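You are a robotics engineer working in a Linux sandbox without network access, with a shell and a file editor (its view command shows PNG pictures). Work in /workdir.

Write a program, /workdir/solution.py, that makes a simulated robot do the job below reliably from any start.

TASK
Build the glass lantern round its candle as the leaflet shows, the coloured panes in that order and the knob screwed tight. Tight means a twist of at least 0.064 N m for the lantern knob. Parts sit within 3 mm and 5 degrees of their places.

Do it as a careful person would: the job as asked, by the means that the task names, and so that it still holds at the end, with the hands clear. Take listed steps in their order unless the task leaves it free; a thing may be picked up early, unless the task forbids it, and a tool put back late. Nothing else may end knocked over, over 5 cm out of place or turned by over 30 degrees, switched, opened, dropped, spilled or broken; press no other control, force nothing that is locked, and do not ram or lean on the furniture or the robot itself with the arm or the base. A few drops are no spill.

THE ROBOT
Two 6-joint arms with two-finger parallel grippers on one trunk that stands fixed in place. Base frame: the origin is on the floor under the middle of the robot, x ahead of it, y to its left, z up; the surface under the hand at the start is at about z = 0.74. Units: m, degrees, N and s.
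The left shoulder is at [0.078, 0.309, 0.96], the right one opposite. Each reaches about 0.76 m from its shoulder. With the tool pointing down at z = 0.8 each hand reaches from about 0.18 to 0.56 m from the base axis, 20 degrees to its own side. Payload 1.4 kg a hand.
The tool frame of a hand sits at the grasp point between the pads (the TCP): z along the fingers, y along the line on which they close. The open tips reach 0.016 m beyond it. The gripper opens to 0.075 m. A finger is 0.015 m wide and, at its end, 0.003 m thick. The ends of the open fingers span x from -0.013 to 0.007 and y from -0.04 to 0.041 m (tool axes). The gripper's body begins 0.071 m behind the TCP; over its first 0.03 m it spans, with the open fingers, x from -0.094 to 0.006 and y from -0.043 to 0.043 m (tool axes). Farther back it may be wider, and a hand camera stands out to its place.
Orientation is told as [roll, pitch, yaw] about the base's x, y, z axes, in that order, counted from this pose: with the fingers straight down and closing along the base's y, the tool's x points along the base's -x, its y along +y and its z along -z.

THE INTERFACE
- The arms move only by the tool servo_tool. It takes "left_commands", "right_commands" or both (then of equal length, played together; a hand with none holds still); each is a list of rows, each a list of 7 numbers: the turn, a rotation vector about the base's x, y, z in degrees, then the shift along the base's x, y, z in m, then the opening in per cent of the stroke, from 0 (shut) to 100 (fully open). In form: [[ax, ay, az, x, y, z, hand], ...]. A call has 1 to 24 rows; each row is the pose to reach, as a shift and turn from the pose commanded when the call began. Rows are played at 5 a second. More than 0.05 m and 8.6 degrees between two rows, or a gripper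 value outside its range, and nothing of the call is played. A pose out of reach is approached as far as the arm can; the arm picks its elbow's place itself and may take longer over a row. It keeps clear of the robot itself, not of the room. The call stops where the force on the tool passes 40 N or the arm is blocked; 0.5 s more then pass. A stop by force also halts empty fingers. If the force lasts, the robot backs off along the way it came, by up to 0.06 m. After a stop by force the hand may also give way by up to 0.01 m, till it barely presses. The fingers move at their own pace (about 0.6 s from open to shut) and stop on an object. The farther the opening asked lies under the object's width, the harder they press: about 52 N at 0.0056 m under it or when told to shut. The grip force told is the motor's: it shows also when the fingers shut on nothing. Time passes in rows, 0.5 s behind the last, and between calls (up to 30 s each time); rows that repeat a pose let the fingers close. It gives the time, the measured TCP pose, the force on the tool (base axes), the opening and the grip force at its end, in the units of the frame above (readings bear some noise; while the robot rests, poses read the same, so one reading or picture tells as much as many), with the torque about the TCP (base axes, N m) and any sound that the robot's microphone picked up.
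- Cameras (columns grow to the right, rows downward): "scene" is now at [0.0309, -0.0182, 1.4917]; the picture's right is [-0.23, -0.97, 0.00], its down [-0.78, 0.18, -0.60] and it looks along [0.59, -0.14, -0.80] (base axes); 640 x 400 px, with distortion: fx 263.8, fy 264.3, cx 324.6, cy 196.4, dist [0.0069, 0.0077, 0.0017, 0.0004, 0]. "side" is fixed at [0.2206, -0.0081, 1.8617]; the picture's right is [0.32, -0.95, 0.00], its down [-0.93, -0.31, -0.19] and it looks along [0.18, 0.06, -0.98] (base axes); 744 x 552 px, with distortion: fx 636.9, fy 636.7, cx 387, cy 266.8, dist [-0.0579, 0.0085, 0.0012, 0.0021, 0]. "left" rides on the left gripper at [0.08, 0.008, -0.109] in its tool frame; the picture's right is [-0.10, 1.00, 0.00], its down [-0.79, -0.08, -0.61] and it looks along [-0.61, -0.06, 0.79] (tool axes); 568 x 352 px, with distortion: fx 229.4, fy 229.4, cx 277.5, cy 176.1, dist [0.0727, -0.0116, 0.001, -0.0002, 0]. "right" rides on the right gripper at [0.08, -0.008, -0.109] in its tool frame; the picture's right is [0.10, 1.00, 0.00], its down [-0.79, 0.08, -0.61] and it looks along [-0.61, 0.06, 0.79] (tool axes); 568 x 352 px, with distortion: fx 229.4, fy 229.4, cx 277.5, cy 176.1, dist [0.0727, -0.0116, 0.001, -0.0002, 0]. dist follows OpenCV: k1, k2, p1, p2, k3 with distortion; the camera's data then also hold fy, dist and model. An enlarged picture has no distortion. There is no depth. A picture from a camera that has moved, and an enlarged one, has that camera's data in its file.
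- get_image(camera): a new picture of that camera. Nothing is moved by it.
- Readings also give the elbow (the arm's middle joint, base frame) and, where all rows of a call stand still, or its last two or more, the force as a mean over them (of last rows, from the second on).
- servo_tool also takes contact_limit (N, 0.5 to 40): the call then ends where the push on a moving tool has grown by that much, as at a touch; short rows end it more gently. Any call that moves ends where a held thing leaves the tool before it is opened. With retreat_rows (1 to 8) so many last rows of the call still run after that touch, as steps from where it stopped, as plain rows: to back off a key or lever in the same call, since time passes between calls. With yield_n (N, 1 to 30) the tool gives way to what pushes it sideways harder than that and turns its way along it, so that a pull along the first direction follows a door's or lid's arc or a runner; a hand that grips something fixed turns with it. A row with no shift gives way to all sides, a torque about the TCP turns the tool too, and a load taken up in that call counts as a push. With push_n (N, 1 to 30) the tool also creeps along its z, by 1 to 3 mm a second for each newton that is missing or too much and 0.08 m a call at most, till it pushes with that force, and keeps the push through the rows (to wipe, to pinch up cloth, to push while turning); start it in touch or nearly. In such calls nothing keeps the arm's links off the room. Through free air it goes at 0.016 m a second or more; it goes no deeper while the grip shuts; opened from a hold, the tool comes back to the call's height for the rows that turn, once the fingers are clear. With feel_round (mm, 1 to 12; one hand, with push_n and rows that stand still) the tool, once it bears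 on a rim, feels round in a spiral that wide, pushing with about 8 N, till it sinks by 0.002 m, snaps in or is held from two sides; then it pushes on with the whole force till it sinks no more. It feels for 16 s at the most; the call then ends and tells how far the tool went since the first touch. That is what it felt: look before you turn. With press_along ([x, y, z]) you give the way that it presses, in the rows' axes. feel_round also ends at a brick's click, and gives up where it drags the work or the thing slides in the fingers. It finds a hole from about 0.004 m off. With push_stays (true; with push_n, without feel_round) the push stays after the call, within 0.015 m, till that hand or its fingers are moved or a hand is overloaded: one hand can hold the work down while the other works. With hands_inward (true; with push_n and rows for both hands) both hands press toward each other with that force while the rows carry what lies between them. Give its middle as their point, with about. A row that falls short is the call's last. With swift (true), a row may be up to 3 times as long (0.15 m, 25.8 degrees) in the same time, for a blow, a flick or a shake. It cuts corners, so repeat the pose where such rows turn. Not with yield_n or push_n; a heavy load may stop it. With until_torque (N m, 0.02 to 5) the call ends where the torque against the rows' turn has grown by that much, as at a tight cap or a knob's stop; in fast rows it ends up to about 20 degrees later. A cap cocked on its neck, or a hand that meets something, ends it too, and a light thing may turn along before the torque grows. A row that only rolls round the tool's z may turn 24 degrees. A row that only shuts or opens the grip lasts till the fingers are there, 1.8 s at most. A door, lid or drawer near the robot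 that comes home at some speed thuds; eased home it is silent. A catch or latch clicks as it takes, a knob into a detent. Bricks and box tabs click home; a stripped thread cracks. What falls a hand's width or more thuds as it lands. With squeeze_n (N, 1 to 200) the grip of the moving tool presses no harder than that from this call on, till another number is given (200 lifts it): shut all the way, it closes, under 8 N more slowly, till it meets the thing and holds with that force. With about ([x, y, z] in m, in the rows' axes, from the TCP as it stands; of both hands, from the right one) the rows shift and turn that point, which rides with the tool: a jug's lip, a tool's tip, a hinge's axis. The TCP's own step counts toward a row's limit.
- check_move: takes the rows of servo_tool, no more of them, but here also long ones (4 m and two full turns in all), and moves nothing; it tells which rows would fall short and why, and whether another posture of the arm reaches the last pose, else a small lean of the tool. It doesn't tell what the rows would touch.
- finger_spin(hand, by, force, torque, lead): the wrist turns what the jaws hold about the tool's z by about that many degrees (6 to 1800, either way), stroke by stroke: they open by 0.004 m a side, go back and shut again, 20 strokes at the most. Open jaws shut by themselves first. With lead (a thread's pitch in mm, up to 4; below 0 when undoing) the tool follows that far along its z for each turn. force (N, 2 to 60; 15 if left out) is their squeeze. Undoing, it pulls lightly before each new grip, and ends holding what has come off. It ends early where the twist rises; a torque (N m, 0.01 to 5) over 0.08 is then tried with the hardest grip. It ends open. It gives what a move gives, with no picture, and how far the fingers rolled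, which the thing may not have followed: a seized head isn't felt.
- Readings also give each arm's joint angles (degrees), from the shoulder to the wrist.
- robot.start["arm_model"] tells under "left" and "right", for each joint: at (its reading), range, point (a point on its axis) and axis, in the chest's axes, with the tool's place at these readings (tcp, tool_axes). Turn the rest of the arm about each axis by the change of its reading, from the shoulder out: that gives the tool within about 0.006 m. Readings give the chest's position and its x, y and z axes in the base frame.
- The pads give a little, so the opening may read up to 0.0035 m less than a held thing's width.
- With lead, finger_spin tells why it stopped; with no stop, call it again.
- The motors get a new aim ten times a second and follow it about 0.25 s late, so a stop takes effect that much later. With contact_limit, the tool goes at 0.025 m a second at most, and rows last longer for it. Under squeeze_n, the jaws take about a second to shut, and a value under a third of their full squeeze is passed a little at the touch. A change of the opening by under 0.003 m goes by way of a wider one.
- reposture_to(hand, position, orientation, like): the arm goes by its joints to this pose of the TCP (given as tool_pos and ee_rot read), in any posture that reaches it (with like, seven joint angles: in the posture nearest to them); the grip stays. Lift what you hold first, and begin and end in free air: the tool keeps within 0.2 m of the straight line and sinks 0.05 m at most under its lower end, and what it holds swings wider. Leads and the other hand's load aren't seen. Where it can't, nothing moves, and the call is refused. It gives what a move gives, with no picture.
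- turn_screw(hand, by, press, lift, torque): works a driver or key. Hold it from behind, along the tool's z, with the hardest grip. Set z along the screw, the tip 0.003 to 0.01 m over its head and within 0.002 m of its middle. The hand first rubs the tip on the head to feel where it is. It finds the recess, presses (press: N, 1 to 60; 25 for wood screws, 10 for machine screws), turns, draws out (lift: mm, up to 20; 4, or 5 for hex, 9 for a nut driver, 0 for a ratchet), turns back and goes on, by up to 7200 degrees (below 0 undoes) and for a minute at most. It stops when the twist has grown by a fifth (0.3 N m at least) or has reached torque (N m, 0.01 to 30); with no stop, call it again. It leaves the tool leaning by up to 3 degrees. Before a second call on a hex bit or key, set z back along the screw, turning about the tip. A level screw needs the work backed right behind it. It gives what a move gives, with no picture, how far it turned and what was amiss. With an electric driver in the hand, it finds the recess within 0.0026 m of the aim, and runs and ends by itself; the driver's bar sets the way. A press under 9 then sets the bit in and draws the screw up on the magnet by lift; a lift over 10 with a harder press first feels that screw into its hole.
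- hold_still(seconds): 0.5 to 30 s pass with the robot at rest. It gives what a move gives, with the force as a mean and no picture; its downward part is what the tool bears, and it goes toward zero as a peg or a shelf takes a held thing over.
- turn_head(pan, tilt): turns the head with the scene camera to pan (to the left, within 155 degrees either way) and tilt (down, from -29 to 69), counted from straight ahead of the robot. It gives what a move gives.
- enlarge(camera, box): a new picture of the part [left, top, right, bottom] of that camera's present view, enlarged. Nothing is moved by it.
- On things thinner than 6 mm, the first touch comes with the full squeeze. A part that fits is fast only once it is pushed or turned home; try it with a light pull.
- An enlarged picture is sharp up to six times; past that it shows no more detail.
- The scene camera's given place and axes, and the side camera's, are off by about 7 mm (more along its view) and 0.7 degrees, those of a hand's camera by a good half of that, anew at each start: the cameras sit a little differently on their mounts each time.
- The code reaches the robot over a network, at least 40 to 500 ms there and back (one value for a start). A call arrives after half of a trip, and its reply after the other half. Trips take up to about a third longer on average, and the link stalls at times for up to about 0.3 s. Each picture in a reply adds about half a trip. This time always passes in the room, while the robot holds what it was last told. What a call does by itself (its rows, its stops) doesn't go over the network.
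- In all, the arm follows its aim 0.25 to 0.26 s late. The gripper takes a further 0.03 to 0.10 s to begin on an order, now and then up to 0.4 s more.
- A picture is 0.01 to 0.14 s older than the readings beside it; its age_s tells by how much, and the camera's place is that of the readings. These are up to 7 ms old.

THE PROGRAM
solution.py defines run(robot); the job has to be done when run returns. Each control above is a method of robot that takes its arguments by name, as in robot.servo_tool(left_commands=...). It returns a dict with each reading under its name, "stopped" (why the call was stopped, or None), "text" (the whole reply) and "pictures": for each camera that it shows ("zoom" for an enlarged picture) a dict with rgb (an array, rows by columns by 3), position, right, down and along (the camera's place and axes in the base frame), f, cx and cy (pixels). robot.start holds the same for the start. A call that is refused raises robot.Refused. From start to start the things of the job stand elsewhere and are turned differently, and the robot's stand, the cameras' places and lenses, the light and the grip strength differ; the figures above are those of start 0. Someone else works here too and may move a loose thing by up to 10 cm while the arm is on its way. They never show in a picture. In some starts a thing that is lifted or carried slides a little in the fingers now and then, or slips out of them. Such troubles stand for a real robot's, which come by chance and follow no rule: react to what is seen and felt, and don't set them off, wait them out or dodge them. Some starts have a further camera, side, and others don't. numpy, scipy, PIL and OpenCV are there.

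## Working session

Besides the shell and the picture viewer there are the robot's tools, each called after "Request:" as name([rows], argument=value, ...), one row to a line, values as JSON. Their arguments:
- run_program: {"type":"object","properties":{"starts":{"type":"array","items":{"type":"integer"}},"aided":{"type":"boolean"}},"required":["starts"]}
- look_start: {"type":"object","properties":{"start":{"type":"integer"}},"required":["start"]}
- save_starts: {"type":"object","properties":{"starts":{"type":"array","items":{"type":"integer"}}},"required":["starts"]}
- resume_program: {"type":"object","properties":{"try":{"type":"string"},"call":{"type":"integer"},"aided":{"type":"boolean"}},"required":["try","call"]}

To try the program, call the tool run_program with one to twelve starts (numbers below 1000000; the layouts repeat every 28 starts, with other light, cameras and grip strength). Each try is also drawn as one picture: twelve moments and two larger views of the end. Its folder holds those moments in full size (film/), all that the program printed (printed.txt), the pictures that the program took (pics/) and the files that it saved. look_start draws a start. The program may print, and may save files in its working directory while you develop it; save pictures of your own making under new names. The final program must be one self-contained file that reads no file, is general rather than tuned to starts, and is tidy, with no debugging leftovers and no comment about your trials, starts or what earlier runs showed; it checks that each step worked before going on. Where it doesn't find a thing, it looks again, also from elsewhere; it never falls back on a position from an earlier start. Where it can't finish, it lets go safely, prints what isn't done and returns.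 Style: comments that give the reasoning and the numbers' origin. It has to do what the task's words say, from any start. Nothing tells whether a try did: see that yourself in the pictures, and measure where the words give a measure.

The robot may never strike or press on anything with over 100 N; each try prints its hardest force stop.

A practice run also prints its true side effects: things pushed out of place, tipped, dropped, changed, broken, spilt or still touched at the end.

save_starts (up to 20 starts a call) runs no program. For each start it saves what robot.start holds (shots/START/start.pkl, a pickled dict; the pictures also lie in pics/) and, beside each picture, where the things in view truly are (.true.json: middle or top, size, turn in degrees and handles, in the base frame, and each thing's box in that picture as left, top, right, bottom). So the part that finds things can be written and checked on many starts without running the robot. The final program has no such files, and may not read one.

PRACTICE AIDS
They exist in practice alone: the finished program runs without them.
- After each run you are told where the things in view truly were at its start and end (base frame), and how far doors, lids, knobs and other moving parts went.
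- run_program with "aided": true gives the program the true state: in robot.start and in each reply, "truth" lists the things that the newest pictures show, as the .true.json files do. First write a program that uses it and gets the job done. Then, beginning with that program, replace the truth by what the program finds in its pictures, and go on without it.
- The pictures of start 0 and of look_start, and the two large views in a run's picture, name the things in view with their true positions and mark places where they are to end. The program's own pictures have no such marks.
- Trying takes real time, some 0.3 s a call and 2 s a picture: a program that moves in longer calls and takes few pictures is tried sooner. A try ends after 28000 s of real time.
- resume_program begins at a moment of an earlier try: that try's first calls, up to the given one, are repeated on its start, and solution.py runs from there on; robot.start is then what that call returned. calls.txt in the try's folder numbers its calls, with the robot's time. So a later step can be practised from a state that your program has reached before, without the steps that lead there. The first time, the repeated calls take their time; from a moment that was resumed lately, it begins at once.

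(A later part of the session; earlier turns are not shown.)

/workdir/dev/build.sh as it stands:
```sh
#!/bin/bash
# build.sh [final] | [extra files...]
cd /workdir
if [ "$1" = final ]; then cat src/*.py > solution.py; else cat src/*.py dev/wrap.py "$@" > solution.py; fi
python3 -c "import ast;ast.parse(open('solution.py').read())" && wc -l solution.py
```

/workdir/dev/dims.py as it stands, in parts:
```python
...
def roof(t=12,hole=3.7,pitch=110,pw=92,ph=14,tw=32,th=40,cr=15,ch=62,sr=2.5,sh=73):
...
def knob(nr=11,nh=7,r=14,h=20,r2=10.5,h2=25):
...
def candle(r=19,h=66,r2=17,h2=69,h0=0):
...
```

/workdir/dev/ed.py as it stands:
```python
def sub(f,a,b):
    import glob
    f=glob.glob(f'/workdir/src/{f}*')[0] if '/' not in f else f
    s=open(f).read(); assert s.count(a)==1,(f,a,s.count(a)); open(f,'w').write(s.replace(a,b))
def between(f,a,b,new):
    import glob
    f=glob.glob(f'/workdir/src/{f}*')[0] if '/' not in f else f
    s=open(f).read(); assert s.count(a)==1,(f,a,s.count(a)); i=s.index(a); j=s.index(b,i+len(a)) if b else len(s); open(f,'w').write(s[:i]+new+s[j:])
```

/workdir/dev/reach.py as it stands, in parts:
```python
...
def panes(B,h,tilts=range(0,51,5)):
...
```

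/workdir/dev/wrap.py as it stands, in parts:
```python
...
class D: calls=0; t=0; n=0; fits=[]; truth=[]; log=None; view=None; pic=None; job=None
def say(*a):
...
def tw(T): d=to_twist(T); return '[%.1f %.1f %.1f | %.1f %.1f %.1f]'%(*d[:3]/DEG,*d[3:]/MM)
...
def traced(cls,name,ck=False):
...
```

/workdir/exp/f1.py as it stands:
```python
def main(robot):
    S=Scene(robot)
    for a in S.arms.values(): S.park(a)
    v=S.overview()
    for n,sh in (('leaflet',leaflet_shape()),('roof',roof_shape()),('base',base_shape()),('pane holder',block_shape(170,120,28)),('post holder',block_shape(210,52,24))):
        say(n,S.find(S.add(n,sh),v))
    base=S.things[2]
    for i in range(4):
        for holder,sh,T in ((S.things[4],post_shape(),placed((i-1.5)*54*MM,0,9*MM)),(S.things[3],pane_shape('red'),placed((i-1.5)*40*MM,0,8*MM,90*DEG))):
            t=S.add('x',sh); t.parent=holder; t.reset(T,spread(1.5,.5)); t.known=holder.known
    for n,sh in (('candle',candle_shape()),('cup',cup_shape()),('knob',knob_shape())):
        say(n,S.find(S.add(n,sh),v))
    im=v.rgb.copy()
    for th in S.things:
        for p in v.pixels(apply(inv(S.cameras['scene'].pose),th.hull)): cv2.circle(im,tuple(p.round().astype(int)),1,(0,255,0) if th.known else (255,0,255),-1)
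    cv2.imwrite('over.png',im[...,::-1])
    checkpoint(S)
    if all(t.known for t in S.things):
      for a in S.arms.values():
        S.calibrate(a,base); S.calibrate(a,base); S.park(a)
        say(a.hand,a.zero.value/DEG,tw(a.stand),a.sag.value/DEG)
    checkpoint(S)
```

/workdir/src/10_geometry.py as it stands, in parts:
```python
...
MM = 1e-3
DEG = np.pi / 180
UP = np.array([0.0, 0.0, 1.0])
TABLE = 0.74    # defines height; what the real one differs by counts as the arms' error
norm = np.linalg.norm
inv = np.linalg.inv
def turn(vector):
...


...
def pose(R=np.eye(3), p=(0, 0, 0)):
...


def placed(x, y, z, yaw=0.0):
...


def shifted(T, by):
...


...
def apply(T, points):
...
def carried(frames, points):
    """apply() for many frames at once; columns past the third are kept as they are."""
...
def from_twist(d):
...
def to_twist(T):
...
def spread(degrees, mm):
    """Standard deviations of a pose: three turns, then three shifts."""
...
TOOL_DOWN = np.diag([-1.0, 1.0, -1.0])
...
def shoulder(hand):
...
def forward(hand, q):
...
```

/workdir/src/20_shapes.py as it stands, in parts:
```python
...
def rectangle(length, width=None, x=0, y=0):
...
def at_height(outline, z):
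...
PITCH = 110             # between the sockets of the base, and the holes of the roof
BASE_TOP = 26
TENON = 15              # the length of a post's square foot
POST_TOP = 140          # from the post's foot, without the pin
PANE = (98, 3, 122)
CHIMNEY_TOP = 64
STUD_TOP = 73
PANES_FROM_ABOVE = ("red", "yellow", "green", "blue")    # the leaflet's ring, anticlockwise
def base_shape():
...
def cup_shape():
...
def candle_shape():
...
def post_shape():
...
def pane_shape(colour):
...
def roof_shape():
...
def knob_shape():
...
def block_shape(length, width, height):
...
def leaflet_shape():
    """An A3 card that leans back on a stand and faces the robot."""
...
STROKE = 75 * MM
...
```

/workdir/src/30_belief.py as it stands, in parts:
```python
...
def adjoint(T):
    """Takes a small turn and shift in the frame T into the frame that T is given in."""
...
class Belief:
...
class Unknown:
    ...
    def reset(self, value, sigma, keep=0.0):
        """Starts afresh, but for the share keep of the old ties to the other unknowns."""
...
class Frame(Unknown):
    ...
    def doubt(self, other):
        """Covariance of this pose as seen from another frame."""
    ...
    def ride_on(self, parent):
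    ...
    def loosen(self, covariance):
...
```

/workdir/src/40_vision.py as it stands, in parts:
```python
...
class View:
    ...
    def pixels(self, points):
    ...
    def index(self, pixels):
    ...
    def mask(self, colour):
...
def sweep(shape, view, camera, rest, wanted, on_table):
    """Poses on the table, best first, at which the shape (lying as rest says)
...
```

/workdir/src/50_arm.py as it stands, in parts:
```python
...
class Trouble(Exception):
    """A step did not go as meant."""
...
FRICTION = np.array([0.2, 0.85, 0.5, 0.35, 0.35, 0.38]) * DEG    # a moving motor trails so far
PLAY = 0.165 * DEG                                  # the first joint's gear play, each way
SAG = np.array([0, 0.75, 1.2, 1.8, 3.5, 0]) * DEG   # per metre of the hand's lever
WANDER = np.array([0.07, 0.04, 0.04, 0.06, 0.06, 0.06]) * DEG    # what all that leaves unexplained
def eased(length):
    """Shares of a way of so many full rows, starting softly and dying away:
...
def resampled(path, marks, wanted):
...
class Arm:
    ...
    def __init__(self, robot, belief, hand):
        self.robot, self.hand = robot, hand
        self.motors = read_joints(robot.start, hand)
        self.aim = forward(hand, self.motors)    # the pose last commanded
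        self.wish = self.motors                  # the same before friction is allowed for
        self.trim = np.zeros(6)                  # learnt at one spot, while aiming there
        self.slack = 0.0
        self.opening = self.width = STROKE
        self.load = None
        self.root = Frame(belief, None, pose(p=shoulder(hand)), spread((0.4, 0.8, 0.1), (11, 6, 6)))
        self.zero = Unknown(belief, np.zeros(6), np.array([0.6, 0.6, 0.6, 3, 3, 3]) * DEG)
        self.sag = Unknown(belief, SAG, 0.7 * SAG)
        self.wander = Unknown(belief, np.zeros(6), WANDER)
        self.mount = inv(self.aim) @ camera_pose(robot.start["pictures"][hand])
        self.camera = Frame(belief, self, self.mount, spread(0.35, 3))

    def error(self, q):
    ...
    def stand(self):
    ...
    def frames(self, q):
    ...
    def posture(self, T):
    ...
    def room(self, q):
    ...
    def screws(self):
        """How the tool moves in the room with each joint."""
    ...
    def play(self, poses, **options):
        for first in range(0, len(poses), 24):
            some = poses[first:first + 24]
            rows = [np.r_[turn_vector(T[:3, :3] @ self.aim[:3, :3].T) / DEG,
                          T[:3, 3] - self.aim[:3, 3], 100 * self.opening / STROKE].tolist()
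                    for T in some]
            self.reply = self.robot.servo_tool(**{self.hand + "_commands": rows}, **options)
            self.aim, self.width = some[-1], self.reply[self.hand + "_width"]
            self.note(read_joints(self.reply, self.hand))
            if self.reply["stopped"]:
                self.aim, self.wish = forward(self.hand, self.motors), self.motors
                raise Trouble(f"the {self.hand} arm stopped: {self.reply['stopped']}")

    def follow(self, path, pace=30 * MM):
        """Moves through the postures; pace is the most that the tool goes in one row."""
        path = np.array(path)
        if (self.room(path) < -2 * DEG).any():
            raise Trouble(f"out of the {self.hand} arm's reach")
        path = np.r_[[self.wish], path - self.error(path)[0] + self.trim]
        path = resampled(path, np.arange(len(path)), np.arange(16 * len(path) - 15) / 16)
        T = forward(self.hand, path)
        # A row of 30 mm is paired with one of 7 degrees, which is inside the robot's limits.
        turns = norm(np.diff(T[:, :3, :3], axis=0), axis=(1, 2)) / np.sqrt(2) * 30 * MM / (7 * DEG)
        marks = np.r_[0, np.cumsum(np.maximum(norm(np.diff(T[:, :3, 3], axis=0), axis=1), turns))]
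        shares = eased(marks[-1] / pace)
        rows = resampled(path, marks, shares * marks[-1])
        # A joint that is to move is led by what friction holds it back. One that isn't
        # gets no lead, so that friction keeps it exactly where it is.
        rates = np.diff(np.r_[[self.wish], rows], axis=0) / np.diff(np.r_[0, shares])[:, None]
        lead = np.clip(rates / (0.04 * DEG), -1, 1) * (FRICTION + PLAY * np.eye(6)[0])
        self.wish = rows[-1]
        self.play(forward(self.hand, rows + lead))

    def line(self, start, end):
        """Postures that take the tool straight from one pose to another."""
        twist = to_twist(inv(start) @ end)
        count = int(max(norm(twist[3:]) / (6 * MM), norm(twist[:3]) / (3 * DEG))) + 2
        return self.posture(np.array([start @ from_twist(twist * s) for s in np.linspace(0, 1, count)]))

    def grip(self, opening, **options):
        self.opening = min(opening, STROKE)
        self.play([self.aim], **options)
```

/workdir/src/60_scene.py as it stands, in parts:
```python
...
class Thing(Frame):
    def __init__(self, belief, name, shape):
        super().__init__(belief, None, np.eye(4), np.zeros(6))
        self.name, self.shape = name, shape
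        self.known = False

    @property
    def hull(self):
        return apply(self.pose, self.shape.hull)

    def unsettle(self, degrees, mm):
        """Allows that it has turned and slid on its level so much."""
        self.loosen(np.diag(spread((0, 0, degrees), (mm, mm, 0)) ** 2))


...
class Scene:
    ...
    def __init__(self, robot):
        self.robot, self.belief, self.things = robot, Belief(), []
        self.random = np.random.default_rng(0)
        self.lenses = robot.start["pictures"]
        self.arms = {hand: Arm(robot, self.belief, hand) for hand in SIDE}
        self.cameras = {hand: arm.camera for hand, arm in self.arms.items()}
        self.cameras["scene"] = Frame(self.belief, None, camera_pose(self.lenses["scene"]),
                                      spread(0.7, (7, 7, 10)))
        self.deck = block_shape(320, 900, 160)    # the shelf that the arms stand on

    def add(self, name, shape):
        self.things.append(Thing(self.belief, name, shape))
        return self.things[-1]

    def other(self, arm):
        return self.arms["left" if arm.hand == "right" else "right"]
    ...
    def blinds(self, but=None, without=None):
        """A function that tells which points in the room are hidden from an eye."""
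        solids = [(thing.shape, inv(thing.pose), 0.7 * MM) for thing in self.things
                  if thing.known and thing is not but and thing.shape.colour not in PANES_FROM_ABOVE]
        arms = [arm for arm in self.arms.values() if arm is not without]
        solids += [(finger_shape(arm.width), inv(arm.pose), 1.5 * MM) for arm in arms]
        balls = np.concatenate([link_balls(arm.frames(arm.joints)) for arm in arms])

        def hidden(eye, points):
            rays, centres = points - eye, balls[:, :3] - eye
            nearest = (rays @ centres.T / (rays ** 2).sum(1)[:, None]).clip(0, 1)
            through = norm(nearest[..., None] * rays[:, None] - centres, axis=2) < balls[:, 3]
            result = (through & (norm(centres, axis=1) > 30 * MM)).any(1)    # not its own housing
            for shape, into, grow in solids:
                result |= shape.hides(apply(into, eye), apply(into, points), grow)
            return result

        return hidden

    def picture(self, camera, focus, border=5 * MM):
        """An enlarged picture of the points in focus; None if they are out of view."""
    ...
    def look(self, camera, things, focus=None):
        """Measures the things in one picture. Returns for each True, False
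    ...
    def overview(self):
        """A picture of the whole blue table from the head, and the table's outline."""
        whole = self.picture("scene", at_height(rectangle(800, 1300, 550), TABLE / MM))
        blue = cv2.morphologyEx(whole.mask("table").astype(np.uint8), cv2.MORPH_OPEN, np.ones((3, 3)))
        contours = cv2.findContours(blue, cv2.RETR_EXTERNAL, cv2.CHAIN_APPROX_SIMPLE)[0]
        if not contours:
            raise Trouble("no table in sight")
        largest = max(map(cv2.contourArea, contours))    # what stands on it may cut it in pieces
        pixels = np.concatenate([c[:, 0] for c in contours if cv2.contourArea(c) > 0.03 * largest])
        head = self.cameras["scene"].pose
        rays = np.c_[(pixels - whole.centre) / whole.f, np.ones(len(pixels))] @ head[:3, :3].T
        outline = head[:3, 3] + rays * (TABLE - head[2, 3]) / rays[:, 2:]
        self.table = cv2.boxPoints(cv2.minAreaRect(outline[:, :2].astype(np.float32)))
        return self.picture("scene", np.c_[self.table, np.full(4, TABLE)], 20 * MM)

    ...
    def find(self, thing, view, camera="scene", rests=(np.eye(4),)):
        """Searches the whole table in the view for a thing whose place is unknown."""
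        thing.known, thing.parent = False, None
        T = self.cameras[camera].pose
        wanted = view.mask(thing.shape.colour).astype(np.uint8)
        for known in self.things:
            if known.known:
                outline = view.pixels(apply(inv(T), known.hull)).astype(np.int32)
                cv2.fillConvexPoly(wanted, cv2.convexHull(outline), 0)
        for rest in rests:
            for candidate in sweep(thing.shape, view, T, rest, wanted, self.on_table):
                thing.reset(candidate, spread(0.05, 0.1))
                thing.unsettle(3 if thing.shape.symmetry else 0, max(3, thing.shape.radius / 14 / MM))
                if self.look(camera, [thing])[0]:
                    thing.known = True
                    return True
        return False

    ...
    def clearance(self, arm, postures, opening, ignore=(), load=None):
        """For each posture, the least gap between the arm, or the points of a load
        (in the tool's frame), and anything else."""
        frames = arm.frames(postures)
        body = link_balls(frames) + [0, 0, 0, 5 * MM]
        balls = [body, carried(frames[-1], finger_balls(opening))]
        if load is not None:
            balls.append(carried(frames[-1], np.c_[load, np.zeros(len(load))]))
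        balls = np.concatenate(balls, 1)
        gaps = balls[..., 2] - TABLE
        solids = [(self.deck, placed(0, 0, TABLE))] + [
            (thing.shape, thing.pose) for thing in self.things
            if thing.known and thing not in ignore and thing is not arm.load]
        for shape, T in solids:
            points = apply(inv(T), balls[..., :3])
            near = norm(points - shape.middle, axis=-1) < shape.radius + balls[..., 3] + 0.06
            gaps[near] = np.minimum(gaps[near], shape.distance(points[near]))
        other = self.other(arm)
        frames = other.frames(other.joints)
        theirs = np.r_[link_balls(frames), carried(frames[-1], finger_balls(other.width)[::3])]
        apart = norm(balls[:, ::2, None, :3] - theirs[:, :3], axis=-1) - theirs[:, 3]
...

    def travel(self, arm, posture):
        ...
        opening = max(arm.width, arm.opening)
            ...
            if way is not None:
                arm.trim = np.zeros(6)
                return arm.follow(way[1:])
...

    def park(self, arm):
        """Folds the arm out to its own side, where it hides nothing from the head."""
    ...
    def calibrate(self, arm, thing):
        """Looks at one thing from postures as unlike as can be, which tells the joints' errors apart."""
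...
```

View /workdir/view/a.png

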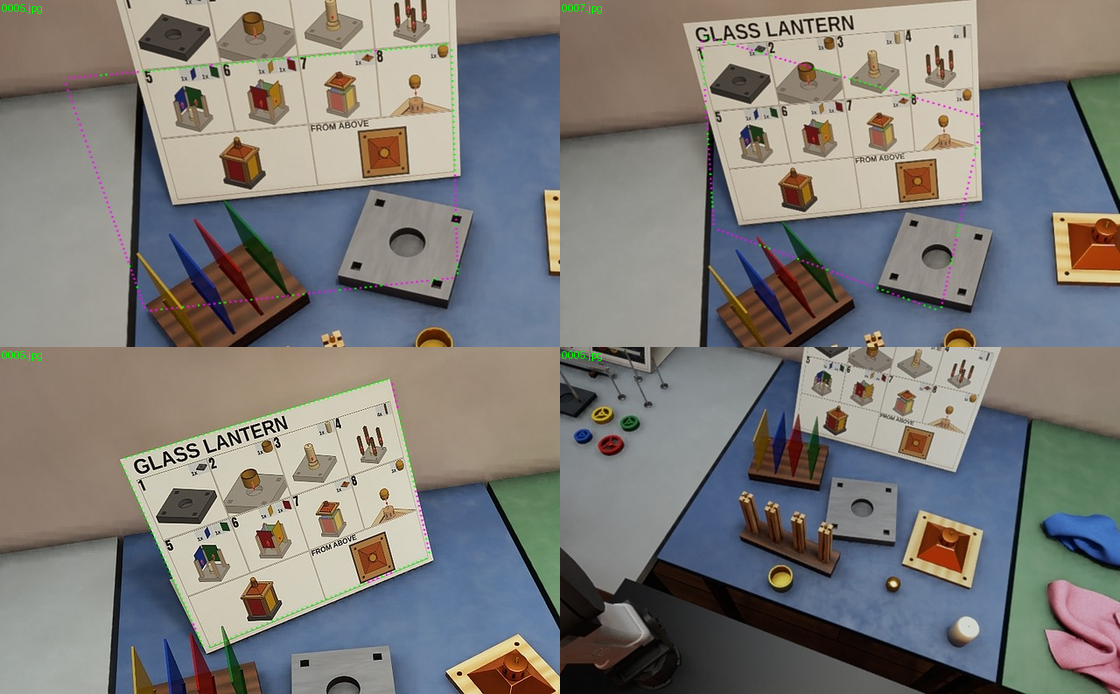

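```bash
cd /workdir && python3 - <<'E'
import sys; sys.path.insert(0,'dev')
from ed import *
sub('50','''        self.wish = self.motors                  # the same before friction is allowed for
        self.trim = np.zeros(6)                  # learnt at one spot, while aiming there
''','''        self.trim, self.lead = np.zeros(6), LEAD    # both are learnt anew at each spot
''')
sub('50','''SAG = np''','''LEAD = FRICTION + PLAY * np.eye(6)[0]
SCATTER = np.array([0.05, 0.05, 0.05, 0.09, 0.09, 0.09]) * DEG    # of where a joint comes to rest
SAG = np''')
sub('50','''self.aim, self.wish = forward(self.hand, self.motors), self.motors''','''self.aim = forward(self.hand, self.motors)''')
between('50','    def follow(',None,'''    def follow(self, path, pace=30 * MM):
        """Moves through the postures; pace is the most that the tool goes in one row.
        Returns the way (1, 0 or -1) that each joint went last."""
        if (self.room(np.array(path)) < -2 * DEG).any():
            raise Trouble(f"out of the {self.hand} arm's reach")
        path = np.r_[[self.joints], path]
        path = resampled(path - self.error(path)[0], np.arange(len(path)), np.arange(16 * len(path) - 15) / 16)
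        T = forward(self.hand, path)
        # A row of 30 mm is paired with one of 7 degrees, which is inside the robot's limits.
        turns = norm(np.diff(T[:, :3, :3], axis=0), axis=(1, 2)) / np.sqrt(2) * 30 * MM / (7 * DEG)
        marks = np.r_[0, np.cumsum(np.maximum(norm(np.diff(T[:, :3, 3], axis=0), axis=1), turns))]
        shares = eased(marks[-1] / pace)
        rows = resampled(path, marks, shares * marks[-1])
        # A joint that is to move is led by what friction holds it back. One that isn't
        # gets no lead, so that friction keeps it exactly where it is.
        rates = np.diff(np.r_[path[:1], rows], axis=0) / np.diff(np.r_[0, shares])[:, None]
        ways = np.sign(rates) * (np.abs(rates) > 0.02 * DEG)
        self.play(forward(self.hand, rows + self.trim + ways * self.lead))
        return ways[-1]

    def line(self, start, end):
        """Postures that take the tool straight from one pose to another."""
        twist = to_twist(inv(start) @ end)
        count = int(max(norm(twist[3:]) / (6 * MM), norm(twist[:3]) / (3 * DEG))) + 2
        return self.posture(np.array([start @ from_twist(twist * s) for s in np.linspace(0, 1, count)]))

    def glide(self, T, pace=10 * MM):
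        self.follow(self.line(self.pose, T)[1:], pace)

    def raised(self, T, height):
        """Along the first joint's axis, so that only the three pitching joints move."""
        return shifted(T, height * self.stand[:3, 2])

    def rise(self, height, pace=10 * MM):
        self.glide(self.raised(self.pose, height), pace)

    def home_in(self, goal, point, slack, tries=12):
        """Brings point, a pose that rides with the tool, within slack of goal. Sticking
        joints make no small steps, so each try rises and lands anew, and the joints
        that this leaves alone move only where that gains more than their scatter loses.
        Returns whether it was there already."""
        for count in range(tries):
            here = self.pose @ point
            miss = to_twist(inv(here) @ goal) / slack
            if norm(miss) < 1 + count / tries:
                break
            J = adjoint(inv(here)) @ self.screws() / slack[:, None]
            choices = []
            for first, fifth, sixth in product((0, 1), repeat=3):
                moving = J * [first, 1, 1, 1, fifth, sixth]
                step = np.linalg.lstsq(moving, miss, rcond=None)[0]
                choices.append((norm(miss - moving @ step) ** 2 + norm(moving * SCATTER) ** 2, step))
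            end = self.joints + min(choices, key=lambda choice: choice[0])[1]
            T = self.frames(end)[-1]
            ways = self.follow(self.line(self.raised(T, 9 * MM), T), 3 * MM)
            lesson = (end - self.joints).clip(-DEG, DEG) * max(0.5 / (1 + count), 0.2)
            self.trim, self.lead = self.trim + lesson * ways ** 2, self.lead + lesson * ways
        return count == 0

    def grip(self, opening, **options):
        self.opening = min(opening, STROKE)
        self.play([self.aim], **options)
''')
sub('60','arm.trim = np.zeros(6)','arm.trim, arm.lead = np.zeros(6), LEAD')
sub('60','''        self.known = False

''','''        self.known = False
        self.sockets = np.reshape(sockets, (-1, 3)) * MM    # where other parts enter it

''')
sub('60','def __init__(self, belief, name, shape):','def __init__(self, belief, name, shape, sockets=()):')
sub('60','''    def add(self, name, shape):
        self.things.append(Thing(self.belief, name, shape))
        return self.things[-1]

''','''    @property
    def things(self):
        return [thing for thing in self.belief.unknowns if isinstance(thing, Thing) and thing.known]

''')
sub('60','self.robot, self.belief, self.things = robot, Belief(), []','self.robot, self.belief = robot, Belief()')
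sub('60','if thing.known and thing is not but','if thing is not but')
sub('60','if thing.known and thing not in ignore','if thing not in ignore')
sub('60','''            if known.known:
                outline = view.pixels(apply(inv(T), known.hull)).astype(np.int32)
                cv2.fillConvexPoly(wanted, cv2.convexHull(outline), 0)
''','''            outline = view.pixels(apply(inv(T), known.hull)).astype(np.int32)
            cv2.fillConvexPoly(wanted, cv2.convexHull(outline), 0)
''')
sub('60','''the shelf that the arms stand on
''','''the shelf that the arms stand on
        self.leaflet = Thing(self.belief, "leaflet", leaflet_shape())
''')
sub('60','''        """A picture of the whole blue table from the head, and the table's outline."""
        whole = self.picture("scene", at_height(rectangle(800, 1300, 550), TABLE / MM))
''','''        """Finds the blue table and the leaflet on it, and returns a picture of the table."""
        whole = self.picture("scene", block_shape(800, 1100, 270).hull + [0.55, 0, TABLE])
''')
sub('60','''        return self.picture("scene", np.c_[self.table''','''        # The leaflet is only kept clear of, so a rough place will do.
        for T in sweep(self.leaflet.shape, whole, head, np.eye(4), whole.mask("pale"), self.on_table)[:1]:
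            self.leaflet.value, self.leaflet.known = T, True
        return self.picture("scene", np.c_[self.table''')
E
cat > src/70_job.py <<'E'


# ---------------------------------------------------------------- the job

PAD = np.array([-3, 0, 6]) * MM    # the middle of the finger pads, in the tool frame
STAND_OFF = pose(p=(0, 0, -45 * MM))


class Part(Thing):
    """Sizes in mm. It is width wide between the fingers, whose pads go to one of the
    spots (x, z). Seated, it has the mouths of its sockets at marks, and it enters them
    if it is off by no more than slack (turns in degrees, shifts)."""

    def __init__(self, belief, name, shape, width, spots, marks, slack, sockets=()):
        super().__init__(belief, name, shape, sockets)
        self.width, self.opening = width * MM, (width + 18) * MM
        self.marks, self.depth = np.array(marks) * MM, marks[0][2] * MM
        self.slack = spread(*slack)
        self.grips = np.array([pose(turn([0, -tilt * DEG, 0]) @ TOOL_DOWN, (x * MM, 0, z * MM)) @ pose(p=-PAD)
                               for x, z in spots for tilt in range(-10, 71, 5)])
        count = shape.symmetry or 24
        self.turns = np.array([placed(0, 0, 0, 2 * np.pi * k / count) for k in range(count)])
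        self.seat = None    # in the frame of the base
        self.seated = False


class Job(Scene):
    def __init__(self, robot):
        super().__init__(robot)
        belief = self.belief
        corners = rectangle(PITCH)
        self.base = Thing(belief, "base", base_shape(), [(x, y, BASE_TOP) for x, y in [(0, 0), *corners]])
        self.post_holder = Thing(belief, "post holder", block_shape(210, 52, 24))
        self.pane_holder = Thing(belief, "pane holder", block_shape(170, 120, 28))
        self.cup = Part(belief, "cup", cup_shape(), 47, [(0, 28)], [(0, 0, 12)],
                        ((2, 2, 20), (0.8, 0.8, 2)), [(0, 0, 32)])
        self.candle = Part(belief, "candle", candle_shape(), 38, [(0, 52)], [(0, 0, 29)],
                           ((2, 2, 20), (0.8, 0.8, 2)))
        grooves = [(x, y, POST_TOP) for x, y in ((8, 0), (0, 8), (-8, 0), (0, -8))]
        self.posts = [Part(belief, f"post {k + 1}", post_shape(), 20, [(0, 112)], [(0, 0, TENON)],
                           (1.5, (1, 1, 2)), grooves + [(0, 0, POST_TOP + 10)]) for k in range(4)]
        self.panes = [Part(belief, colour + " pane", pane_shape(colour), PANE[1],
                           list(product((0, 12, 24), (104, 110, 115))), [(x, 0, 125) for x in (-47, 47)],
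                           ((1.2, 0.8, 0.5), (0.7, 0.45, 2)))
                      for colour in ("blue", "green", "yellow", "red")]
        self.roof = Part(belief, "roof", roof_shape(), 33, [(0, 55)], [(x, y, 10) for x, y in corners],
                         ((1, 1, 0.5), (0.6, 0.6, 2)), [(0, 0, STUD_TOP)])
        self.knob = Part(belief, "knob", knob_shape(), 28, [(0, 16)], [(0, 0, STUD_TOP - CHIMNEY_TOP)],
                         ((2, 2, 20), (0.6, 0.6, 2)))
        self.parts = [self.cup, self.candle, *self.posts, *self.panes, self.roof, self.knob]

    # ------------------------------------------------------------ finding the parts

    def survey(self):
        for arm in self.arms.values():
            self.park(arm)
        view = self.overview()
        for thing in (self.roof, self.base, self.pane_holder, self.post_holder):
            if not self.find(thing, view):
                raise Trouble(f"the {thing.name} is not to be seen")
        for k, (post, pane) in enumerate(zip(self.posts, self.panes)):
            post.parent, pane.parent = self.post_holder, self.pane_holder
            post.reset(placed((k - 1.5) * 54 * MM, 0, 9 * MM), spread((0.3, 0.3, 2), 0.5))
            pane.reset(placed((k - 1.5) * 40 * MM, 0, 8 * MM, 90 * DEG), spread((2, 0.2, 0.5), (1, 0.5, 0.3)))
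            post.known = pane.known = True
        for thing in (self.candle, self.cup, self.knob):
            if not self.find(thing, view):
                raise Trouble(f"the {thing.name} is not to be seen")
        for arm in self.arms.values():
            self.calibrate(arm, self.base)
            self.park(arm)
        self.read_colours()

    def read_colours(self):
        self.look("scene", self.panes)
        view = self.picture("scene", np.concatenate([pane.hull for pane in self.panes]))
        face = np.mgrid[-45:46:5, 0:1, 70:120:5].reshape(3, -1).T * MM
        slots = [view.index(view.pixels(apply(inv(self.cameras["scene"].pose) @ pane.pose, face)))
                 for pane in self.panes]
        votes = np.array([[view.mask(pane.shape.colour)[slot].mean() for slot in slots] for pane in self.panes])
        order = max(permutations(range(4)), key=lambda order: votes[range(4), order].sum())
        self.votes = votes
        for pane, T in zip(self.panes, [self.panes[k].value for k in order]):
            pane.reset(T, spread((2, 0.2, 0.5), (1, 0.5, 0.3)))

    # ------------------------------------------------------------ planning

    def ease(self, arm, part, poses):
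        """How well the arm can take the part at, or bring it to, each of the poses with
        each of its grips: 1 with room all round, under 0 if it can't."""
        tools = poses[:, None] @ part.grips
        ways = np.stack([tools, tools @ STAND_OFF, shifted(tools, UP * (part.lift + 15 * MM))], 2)
        postures = arm.posture(ways)
        ease = (arm.room(postures).min(2) - 2 * DEG) / (15 * DEG)
        reached = ease > 0
        if reached.any():
            gaps = self.clearance(arm, postures[reached].reshape(-1, 6), part.opening).reshape(-1, 3).min(1)
            ease[reached] = np.where(gaps > 1 * MM, ease[reached].clip(0, 1) * (gaps / (6 * MM)).clip(0, 1) ** 0.5, -1)
        return ease

    def plan(self, part):
        """The arm and grip with which the part is best taken to its seat, and how it is turned there."""
        tilts = np.arccos(-part.grips[:, 2, 2])
        reach = norm(apply(part.grips[0], PAD) - carried(part.grips, PAD[None])[:, 0], axis=1)
        cost = np.abs(tilts - 15 * DEG) * 0.2 + reach * 5
        options = []
        for arm in self.arms.values():
            part.lift = 20 * MM
            take = self.ease(arm, part, part.pose @ part.turns)
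            part.lift = part.depth
            bring = self.ease(arm, part, self.base.pose @ part.seat @ part.turns)
            both = np.minimum(take.max(0), bring.max(0))
            for g in np.flatnonzero(both > 0):
                def straightest(ease, T):
                    wrist = arm.posture(T @ part.turns @ part.grips[g])[:, 4:]
                    return part.turns[np.nanargmax(ease[:, g] - 0.05 * norm(wrist, axis=1))]
                a, b = straightest(take, part.pose), straightest(bring, self.base.pose @ part.seat)
                options.append((both[g] - cost[g], arm, a @ part.grips[g], part.seat @ b @ inv(a)))
        if not options:
            raise Trouble(f"neither hand can take the {part.name} to its place")
        return max(options, key=lambda option: option[0])

    def goal(self, part):
        """The part's seat as its sockets really stand, and the things that bear them."""
        T = self.base.pose @ part.seat
        sockets = [(thing, point) for thing in [self.base] + [p for p in self.parts if p.seated and p is not part]
                   for point in apply(inv(T) @ thing.pose, thing.sockets)]
        guides, points = zip(*[min(sockets, key=lambda socket: norm(socket[1] - mark)) for mark in part.marks])
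        gaps = points - part.marks
        yaw = np.cross(part.marks, gaps)[:, 2].sum() / ((part.marks[:, :2] ** 2).sum() + 1e-9)
        return T @ placed(*gaps.mean(0), yaw), list(guides)

    # ------------------------------------------------------------ handling

    def take(self, arm, part, grip):
        self.park(self.other(arm))
        arm.opening = part.opening
        self.travel(arm, arm.posture(part.pose @ grip @ STAND_OFF))
        part.unsettle(1, 1)
        if not self.look(arm.hand, [part])[0]:
            raise Trouble(f"the {part.name} is not where it was")
        arm.glide(arm.raised(part.pose @ grip, 5 * MM))
        for _ in range(3):
            if not self.look(arm.hand, [part])[0]:
                raise Trouble(f"the {part.name} is not where it was")
            if arm.home_in(part.pose @ grip, np.eye(4), spread(1.5, (1.5, 1, 1.5))):
                break
        arm.grip(0)
        if abs(arm.width - part.width + 1.5 * MM) > 3 * MM:
            raise Trouble(f"the fingers missed the {part.name}")
        arm.load = part
        part.ride_on(arm)
        part.loosen(np.diag(spread(1, 1) ** 2))
        arm.rise(35 * MM, 6 * MM)
        self.look(arm.hand, [part])

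    def sight(self, arm, part):
        goal, guides = self.goal(part)
        things = list(dict.fromkeys([self.base, *guides, part]))
        focus = np.r_[part.hull, apply(goal, part.shape.hull), self.base.hull]
        for camera in (arm.hand, "scene"):
            self.look(camera, things, focus)

    def height(self, part):
        return (inv(self.goal(part)[0]) @ part.pose)[2, 3]

    def enter(self, arm, part):
        def above(height):
            return self.goal(part)[0] @ placed(0, 0, part.depth + height)

        self.travel(arm, arm.posture(above(15 * MM) @ inv(part.value)))
        part.loosen(np.diag(spread(0.5, 0.5) ** 2))
        self.base.unsettle(0.3, 0.5)
        for attempt in range(6):
            for _ in range(4):
                self.sight(arm, part)
                if arm.home_in(above(3 * MM), part.value, part.slack):
                    break
            arm.rise(part.depth - 7 * MM - self.height(part), 2 * MM)
            if self.height(part) < part.depth - 4 * MM:
                return
            arm.rise(10 * MM, 3 * MM)
            part.loosen(np.diag(spread(0.5, 0.5) ** 2))
        raise Trouble(f"the {part.name} does not go in")

    def lower(self, arm, part):
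        while self.height(part) > 25 * MM:
            before = self.height(part)
            arm.glide(self.goal(part)[0] @ placed(0, 0, before - 20 * MM) @ inv(part.value), 5 * MM)
            if self.height(part) > before - 10 * MM:
                raise Trouble(f"the {part.name} jams")
        arm.rise(-self.height(part) - 3 * MM, 3 * MM)

    def let_go(self, arm):
        part, arm.load = arm.load, None
        part.ride_on(self.base)
        arm.grip(part.opening)
        part.loosen(np.diag(spread(1, 1) ** 2))
        arm.glide(arm.pose @ STAND_OFF)

    def place(self, part):
        _, arm, grip, part.seat = self.plan(part)
        self.take(arm, part, grip)
        self.enter(arm, part)
        self.lower(arm, part)
        self.let_go(arm)
        self.base.unsettle(0.3, 0.5)
        self.sight(arm, part)
        part.seated = True

    def build(self):
        self.survey()
        self.cup.seat, self.candle.seat = placed(0, 0, 14 * MM), placed(0, 0, 17 * MM)
        self.roof.seat, self.knob.seat = placed(0, 0, 151 * MM), placed(0, 0, 215 * MM)
        quarters = [placed(0, 0, 0, k * np.pi / 2) for k in range(4)]
        corner = placed(55 * MM, 55 * MM, 11 * MM)
        far = max(quarters, key=lambda Q: norm((self.base.pose @ Q @ corner)[:3, 3] - shoulder("left")))
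        for post, k in zip(self.posts, (0, 1, 3, 2)):
            post.seat = far @ quarters[k] @ corner
        for pane in self.panes:
            k = PANES_FROM_ABOVE.index(pane.shape.colour)
            pane.seat = far @ quarters[(k + 1) % 4] @ placed(0, 55 * MM, BASE_TOP * MM)
        self.finish()

    def finish(self):
        for part in self.parts:
            if not part.seated:
                self.place(part)


def run(robot):
    Job(robot).build()
E
cat >> dev/wrap.py <<'E'
if 'Job' in globals():
    _plan,_sight,_height=Job.plan,Job.sight,Job.height
    def plan_(s,part,*a,**k):
        r=_plan(s,part,*a,**k); say('  plan %.2f'%r[0],r[1].hand,'tilt %.0f'%(np.arccos(-r[2][2,2])/DEG),'pad',apply(r[2],PAD)/MM,'q',(r[1].posture(part.pose@r[2])/DEG).round(),(r[1].posture(s.base.pose@r[3]@r[2])/DEG).round()); return r
    def sight_(s,arm,part,*a,**k):
        r=_sight(s,arm,part,*a,**k); g,gs=s.goal(part); say('  off',tw(inv(g)@part.pose),'sd',np.sqrt(np.diag(part.doubt(gs[0])))/spread(1,1)); return r
    def height_(s,part):
        r=_height(s,part); m='  at '+tw(inv(s.goal(part)[0])@part.pose)
        if m!=D.__dict__.get('last'): say(m); D.last=m
        return r
    Job.plan,Job.sight,Job.height=plan_,sight_,height_
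    for n in ('place','enter','screw','shift_base'):
        if hasattr(Job,n): traced(Job,n,True)
    for n in ('take','lower','let_go','locate','recover'):
        if hasattr(Job,n): traced(Job,n)
E
dev/build.sh
```

```text
1444 solution.py
```

Request:
run_program(starts=[13,17], aided=true)

```text
start 13: the program ran to its end; ended at 416 s after 243 calls; force stops 0; side effects: none; picture: runs/014_start13/film.png
truly, at the start (base frame, m): lantern base middle [0.503, 0.103, 0.753], turned -77.0 degrees; grooved post middle [0.37, 0.299, 0.824], turned -94.0 degrees; grooved post middle [0.367, 0.245, 0.824], turned -94.0 degrees; grooved post middle [0.363, 0.192, 0.824], turned -94.0 degrees; grooved post middle [0.359, 0.138, 0.824], turned -94.0 degrees; red glass pane middle [0.576, 0.288, 0.809], turned 9.0 degrees; yellow glass pane middle [0.563, 0.366, 0.809], turned 9.0 degrees; green glass pane middle [0.583, 0.246, 0.809], turned 9.0 degrees; blue glass pane middle [0.57, 0.325, 0.809], turned 9.0 degrees; brass candle cup middle [0.29, 0.205, 0.756], turned 2.0 degrees; cream pillar candle middle [0.304, -0.147, 0.778], turned -98.0 degrees; lantern roof middle [0.478, -0.085, 0.776], turned -2.0 degrees; lantern knob middle [0.359, -0.007, 0.754], turned -46.0 degrees; post holder middle [0.365, 0.219, 0.752], turned -94.0 degrees; pane holder middle [0.573, 0.306, 0.754], turned -81.0 degrees; pink face cloth middle [0.38, -0.388, 0.757], its own corners [[0.374, -0.298, 0.743], [0.342, -0.413, 0.743], [0.45, -0.417, 0.753], [0.472, -0.301, 0.743]], 42% lying open
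truly, at the end (base frame, m): lantern base middle [0.503, 0.103, 0.753], turned -77.0 degrees; grooved post middle [0.437, 0.144, 0.826], turned -77.0 degrees; grooved post middle [0.461, 0.037, 0.826], turned -167.0 degrees; grooved post middle [0.544, 0.169, 0.826], turned -77.0 degrees; grooved post middle [0.569, 0.061, 0.826], turned -77.0 degrees; red glass pane middle [0.576, 0.288, 0.809], turned 9.0 degrees; yellow glass pane middle [0.563, 0.366, 0.809], turned 9.0 degrees; green glass pane middle [0.583, 0.246, 0.809], turned 9.0 degrees; blue glass pane middle [0.57, 0.325, 0.809], turned 9.0 degrees; brass candle cup middle [0.502, 0.102, 0.766], turned 98.0 degrees; cream pillar candle middle [0.504, 0.102, 0.793], turned -84.0 degrees; lantern roof middle [0.478, -0.085, 0.776], turned -2.0 degrees; lantern knob middle [0.359, -0.007, 0.754], turned -46.0 degrees; post holder middle [0.364, 0.219, 0.752], turned -94.0 degrees; pane holder middle [0.573, 0.306, 0.754], turned -81.0 degrees; purple votive candle middle [0.324, -0.54, 0.774], turned -90.0 degrees
CRASH ,PAD)/MM,'q',(r[1].posture(part.pose@r[2])/DEG).round(),(r[1].posture(s.base.pose@r[3]@r[2])/DEG).round()); return r
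  File "solution.py", line 1237, in plan
    raise Trouble(f"neither hand can take the {part.name} to its place")
<run_path>.Trouble: neither hand can take the blue pane to its place

start 17: the program ran to its end; ended at 478 s after 224 calls; force stops 0; side effects: lantern pane blue is still touched; picture: runs/014_start17/film.png
truly, at the start (base frame, m): lantern base middle [0.463, -0.021, 0.753], turned -92.0 degrees; grooved post middle [0.309, 0.279, 0.824], turned -86.0 degrees; grooved post middle [0.313, 0.225, 0.824], turned -86.0 degrees; grooved post middle [0.317, 0.171, 0.824], turned -86.0 degrees; grooved post middle [0.321, 0.117, 0.824], turned -86.0 degrees; red glass pane middle [0.479, 0.191, 0.809], turned 5.0 degrees; yellow glass pane middle [0.473, 0.271, 0.809], turned 5.0 degrees; green glass pane middle [0.483, 0.149, 0.809], turned 5.0 degrees; blue glass pane middle [0.476, 0.229, 0.809], turned 5.0 degrees; brass candle cup middle [0.321, -0.064, 0.756], turned 105.0 degrees; cream pillar candle middle [0.479, -0.165, 0.778], turned -4.0 degrees; lantern roof middle [0.472, -0.275, 0.776], turned 86.0 degrees; lantern knob middle [0.276, -0.279, 0.754], turned 141.0 degrees; post holder middle [0.315, 0.198, 0.752], turned -86.0 degrees; pane holder middle [0.478, 0.21, 0.754], turned -85.0 degrees; leaflet middle [0.667, -0.016, 0.873], turned -91.0 degrees
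truly, at the end (base frame, m): lantern base middle [0.463, -0.021, 0.753], turned -92.0 degrees; grooved post middle [0.41, 0.036, 0.826], turned 178.0 degrees; grooved post middle [0.406, -0.074, 0.826], turned 178.0 degrees; grooved post middle [0.52, 0.032, 0.826], turned 177.0 degrees; grooved post middle [0.516, -0.078, 0.826], turned 178.0 degrees; red glass pane middle [0.484, 0.188, 0.809], turned 4.0 degrees; yellow glass pane middle [0.478, 0.268, 0.809], turned 5.0 degrees; green glass pane middle [0.487, 0.146, 0.809], turned 4.0 degrees; blue glass pane middle [0.482, 0.222, 0.809], turned 4.0 degrees; brass candle cup middle [0.464, -0.021, 0.766], turned 163.0 degrees; cream pillar candle middle [0.464, -0.02, 0.793], turned 13.0 degrees; lantern roof middle [0.472, -0.275, 0.776], turned 86.0 degrees; lantern knob middle [0.276, -0.279, 0.754], turned 141.0 degrees; pane holder middle [0.483, 0.205, 0.754], turned -86.0 degrees; post holder middle [0.315, 0.196, 0.752], turned -86.0 degrees; leaflet middle [0.667, -0.016, 0.873], turned -91.0 degrees
CRASH take(arm, part, grip)
    ~~~~~~~~~^^^^^^^^^^^^^^^^^
  File "solution.py", line 1417, in g
    try: return f(s,*a,**k)
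                ~^^^^^^^^^^
  File "solution.py", line 1262, in take
    raise Trouble(f"the {part.name} is not where it was")
<run_path>.Trouble: the blue pane is not where it was
```

```bash
cd /workdir; sed -n '26,88p' runs/014_start17/log.txt | cut -c1-210; echo ...; tail -42 runs/014_start17/log.txt | grep -v '^ ' | cut -c1-210
```

```text
29 t67 CHECKPOINT place cup
29 t67   plan 0.94 right tilt 0 pad [ 0.  0. 28.] q [ 44.  39.  12. -50.   0.   6.] [ 39.  63. -36. -26.   0.  64.]
29 t67 > take right cup
31 t76   move r [315 -63 819] err [2.  2.9 0.2] dq [-0.2   0.13 -0.4  -0.31  0.71  0.15] w65.1
32 t76   look right cup:0.94/88[0.1 0.1 0.1 | -1.5 1.8 0.5]
33 t80   move r [311 -66 777] err [-1.3 -0.6 -2.3] dq [ 0.02  0.2   0.32 -0.36  0.1  -0.13] w65.1
34 t80   look right cup:0.98/92[0.0 0.1 0.0 | -0.3 0.1 0.1]
35 t83   move r [311 -67 772] err [-1.6 -1.5 -1.7] dq [0.   0.26 0.13 0.12 0.02 0.03] w65.1
36 t86   move r [312 -65 774] err [-0.2  0.1 -0.1] dq [ 0.   -0.19  0.33 -0.36  0.07  0.03] w65.1
37 t86   look right cup:0.99/92[-0.0 0.0 0.0 | -0.2 0.2 -0.1]
39 t92   move r [311 -65 807] err [-0.4  0.1 -0.7] dq [ 0.02 -0.01  0.19 -0.23  0.09  0.06] w45.9
40 t92   look right cup:1.00/67[-0.3 -0.3 -0.0 | 1.2 0.5 -0.2]
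40 t92 CHECKPOINT enter right cup
41 t97   move r [455 -25 811] err [-1.5  1.1 -3.5] dq [ 0.09  0.65 -0.47  0.28  0.38  0.06] w45.9
42 t97   look right base:1.00/237[-0.1 -0.1 -0.0 | 0.5 0.8 1.3] cup:0.97/62[-0.1 0.3 0.0 | -0.2 0.0 -0.1]
43 t97   look scene base:1.00/218[-0.0 -0.0 0.1 | 0.2 -0.6 -0.1] cup:0.26/23[0.0 -0.0 0.0 | 0.0 -0.0 0.0]
43 t97   off [0.3 1.0 0.1 | -2.0 0.3 22.4] sd [0.27 0.3  1.53 0.14 0.2  0.28]
44 t101   move r [453 -28 799] err [-2.9 -1.8 -4.1] dq [0.01 0.45 0.12 0.39 0.14 0.1 ] w45.9
45 t104   move r [457 -25 803] err [ 0.1  0.7 -0. ] dq [ 0.    0.02 -0.06 -0.07  0.17 -0.04] w45.9
46 t104   look right base:0.99/235[-0.1 -0.1 -0.0 | 0.6 -0.3 -0.0] cup:0.95/62[0.0 0.1 0.0 | 0.0 0.1 -0.0]
47 t104   look scene base:1.00/215[-0.0 -0.0 0.0 | -0.0 -0.1 -0.1] cup:0.23/22[0.0 -0.0 0.0 | 0.0 -0.0 0.0]
47 t104   off [0.6 0.2 2.4 | -0.9 0.5 14.7] sd [0.21 0.24 1.53 0.11 0.16 0.23]
48 t109   move r [458 -26 802] err [ 0.5  0.5 -1. ] dq [ 0.01  0.14 -0.05 -0.17  0.02  0.1 ] w45.9
49 t112   move r [457 -26 801] err [-0.5 -0.1 -1.5] dq [ 0.    0.15  0.04 -0.02  0.11  0.21] w45.9
50 t112   look right base:0.99/234[-0.0 -0.0 0.0 | 0.3 0.1 0.1] cup:0.95/62[0.0 0.1 -0.0 | -0.0 0.0 -0.0]
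51 t112   look scene base:1.00/207[-0.0 -0.0 0.0 | 0.0 -0.0 -0.1] cup:None
51 t112   off [0.8 0.3 4.9 | -1.5 0.4 13.3] sd [0.18 0.2  1.53 0.1  0.14 0.2 ]
52 t118   move r [455 -26 801] err [-1.1 -0.  -1.3] dq [ 0.02 -0.41  1.06 -0.78  0.19  0.07] w45.9
53 t121   move r [457 -25 805] err [0.6 1.  2.1] dq [ 0.   -0.08 -0.36  0.19  0.1  -0.19] w45.9
54 t124   move r [457 -26 803] err [-0.3  0.6  0.1] dq [ 0.   -0.04  0.01 -0.03  0.21  0.02] w45.9
55 t124   look right base:1.00/239[-0.0 -0.0 0.0 | 0.4 0.1 0.5] cup:0.95/62[0.0 -0.0 0.0 | 0.0 0.0 -0.0]
56 t124   look scene base:1.00/214[-0.0 -0.0 0.0 | 0.0 -0.0 -0.1] cup:0.19/21[0.0 -0.0 0.0 | 0.0 0.0 0.0]
56 t124   off [0.7 0.0 3.6 | -0.8 0.3 14.7] sd [0.16 0.18 1.53 0.09 0.13 0.18]
57 t129   move r [457 -26 803] err [-0.5  0.1  0.2] dq [ 0.01  0.19 -0.41  0.49  0.12  0.18] w45.9
57 t129   at [0.9 0.1 4.7 | -0.5 0.5 15.2]
58 t132   move r [458 -25 794] err [1.2 1.  1.2] dq [ 0.    0.14 -0.57  0.22  0.   -0.01] w45.9
58 t132   at [0.8 -0.1 4.7 | 1.4 0.3 6.2]
58 t132 > lower right cup
59 t134   move r [458 -25 784] err [ 0.3  0.3 -0.3] dq [ 0.   -0.11  0.26 -0.36  0.02 -0.08] w45.9
59 t134 > let_go right
61 t139   move r [459 -25 829] err [-0.6  0.2 -1. ] dq [ 0.05 -0.01  0.25 -0.17  0.05  0.11] w64.7
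62 t139   look right base:1.00/241[-0.1 -0.1 -0.0 | -0.1 -0.4 0.8] cup:0.98/52[-0.4 0.9 -0.0 | -1.2 -0.2 -1.8]
63 t139   look scene base:1.00/213[-0.0 -0.0 0.0 | 0.2 -0.1 -0.1] cup:0.75/16[-0.2 0.2 -0.0 | -0.3 -0.7 1.0]
63 t139   off [0.2 0.8 4.6 | 0.6 -0.6 -4.3] sd [0.59 0.54 1.83 0.29 0.38 0.27]
63 t139 CHECKPOINT place candle
63 t139   plan 0.86 right tilt 15 pad [ 0.  0. 52.] q [ 18.  41.   3. -58.  -2.  -7.] [ 35.  50. -17. -46.  -1.  -7.]
63 t139 > take right candle
64 t146   move r [ 455 -169  840] err [-1.2 -0.7 -0.2] dq [ 0.02 -0.41  0.72 -0.49 -0.13  0.1 ] w56.0
65 t146   look right candle:0.92/128[-0.0 -0.1 0.0 | 0.2 0.1 0.5]
66 t149   move r [ 467 -165  801] err [-0.3  0.5 -0.9] dq [ 0.01  0.09  0.06 -0.12  0.19 -0.  ] w56.0
67 t149   look right candle:0.97/135[-0.0 0.0 0.0 | -0.7 -0.0 -0.3]
68 t153   move r [ 465 -166  794] err [-1.8 -0.5 -2.6] dq [ 0.01  0.11  0.46 -0.31 -0.01 -0.09] w56.0
69 t156   move r [ 468 -165  798] err [0.4 0.3 0.5] dq [ 0.    0.06 -0.22  0.2   0.04 -0.01] w56.0
70 t156   look right candle:0.94/136[-0.0 0.0 0.0 | -0.2 -0.2 -0.2]
72 t162   move r [ 465 -166  829] err [-1.7 -0.5 -2.9] dq [ 0.01  0.21  0.34 -0.18  0.    0.04] w36.8
73 t162   look right candle:0.99/101[0.6 -0.3 -0.0 | 1.3 0.5 0.1]
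73 t162 CHECKPOINT enter right candle
74 t166   move r [451 -25 851] err [-1.7 -2.1 -3.1] dq [-0.06  0.17  0.37  0.09 -0.06  0.02] w36.8
75 t166   look right base:0.99/185[0.1 0.1 0.0 | -0.2 0.7 -0.4] cup:0.88/34[-0.2 -0.1 0.0 | 0.0 -0.3 0.1] candle:0.99/90[-0.0 -0.0 -0.0 | 0.3 0.0 -0.2]
76 t166   look scene base:0.98/218[-0.0 -0.0 -0.0 | -0.0 -0.2 0.0] cup:0.92/37[0.0 -0.0 -0.0 | -0.0 -0.0 0.1] candle:0.96/56[0.0 0.0 -0.0 | -0.1 -0.4 0.4]
76 t166   off [-0.5 0.5 -0.1 | -1.6 -2.8 41.1] sd [0.45 0.52 2.35 0.23 0.16 0.28]
77 t170   move r [450 -24 839] err [-2.1 -1.  -3.2] dq [ 0.01  0.29  0.2   0.16  0.1  -0.02] w36.8
78 t174   move r [452 -24 842] err [-0.4 -0.4 -0.8] dq [ 0.    0.13 -0.06  0.15 -0.01  0.13] w36.8
...
217 t457   look right base:1.00/63[0.0 0.0 -0.1 | 0.1 -0.2 0.1] post_4:0.83/354[0.2 1.7 -0.1 | -1.1 0.5 -0.5]
218 t457   look scene base:1.00/23[0.0 -0.0 0.0 | 0.0 0.2 -0.0] post_4:None
218 t457   off [0.1 1.9 0.3 | -0.4 0.6 -0.1] sd [0.12 0.53 0.52 1.14 0.23 0.22]
218 t457 CHECKPOINT place blue pane
218 t457   plan -0.20 left tilt 55 pad [-12.   0. 110.] q [ -16.   13.   47. -113.   17.   11.] [-26.  49. -21. -58. -49. -52.]
218 t457 > take left blue pane
220 t469   move r [ 195 -534 1067] err [-0.3  1.4  0.7] dq [ 0.12 -0.56  0.36 -0.15  0.02  0.2 ] w38.3
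221 t474   move l [439 234 883] err [ 0.1 10.7 -1.3] dq [ 0.75  0.24  0.04  0.24  1.86 -0.12] w20.4
222 t474   look left blue_pane:1.00/81[-2.7 0.1 -0.2 | -0.5 -1.2 1.1]
223 t477   move l [479 234 871] err [ 2.6 11.2  7.2] dq [ 0.69 -0.75 -0.32  0.46  2.17 -0.83] w20.2
224 t477   look left blue_pane:0.10/79[0.0 -0.0 -0.0 | 0.2 0.0 0.1]
224 t477 TROUBLE in take left blue pane : the blue pane is not where it was
224 t477 Traceback (most recent call last):
<run_path>.Trouble: the blue pane is not where it was

224 t477 END cpu 20
```

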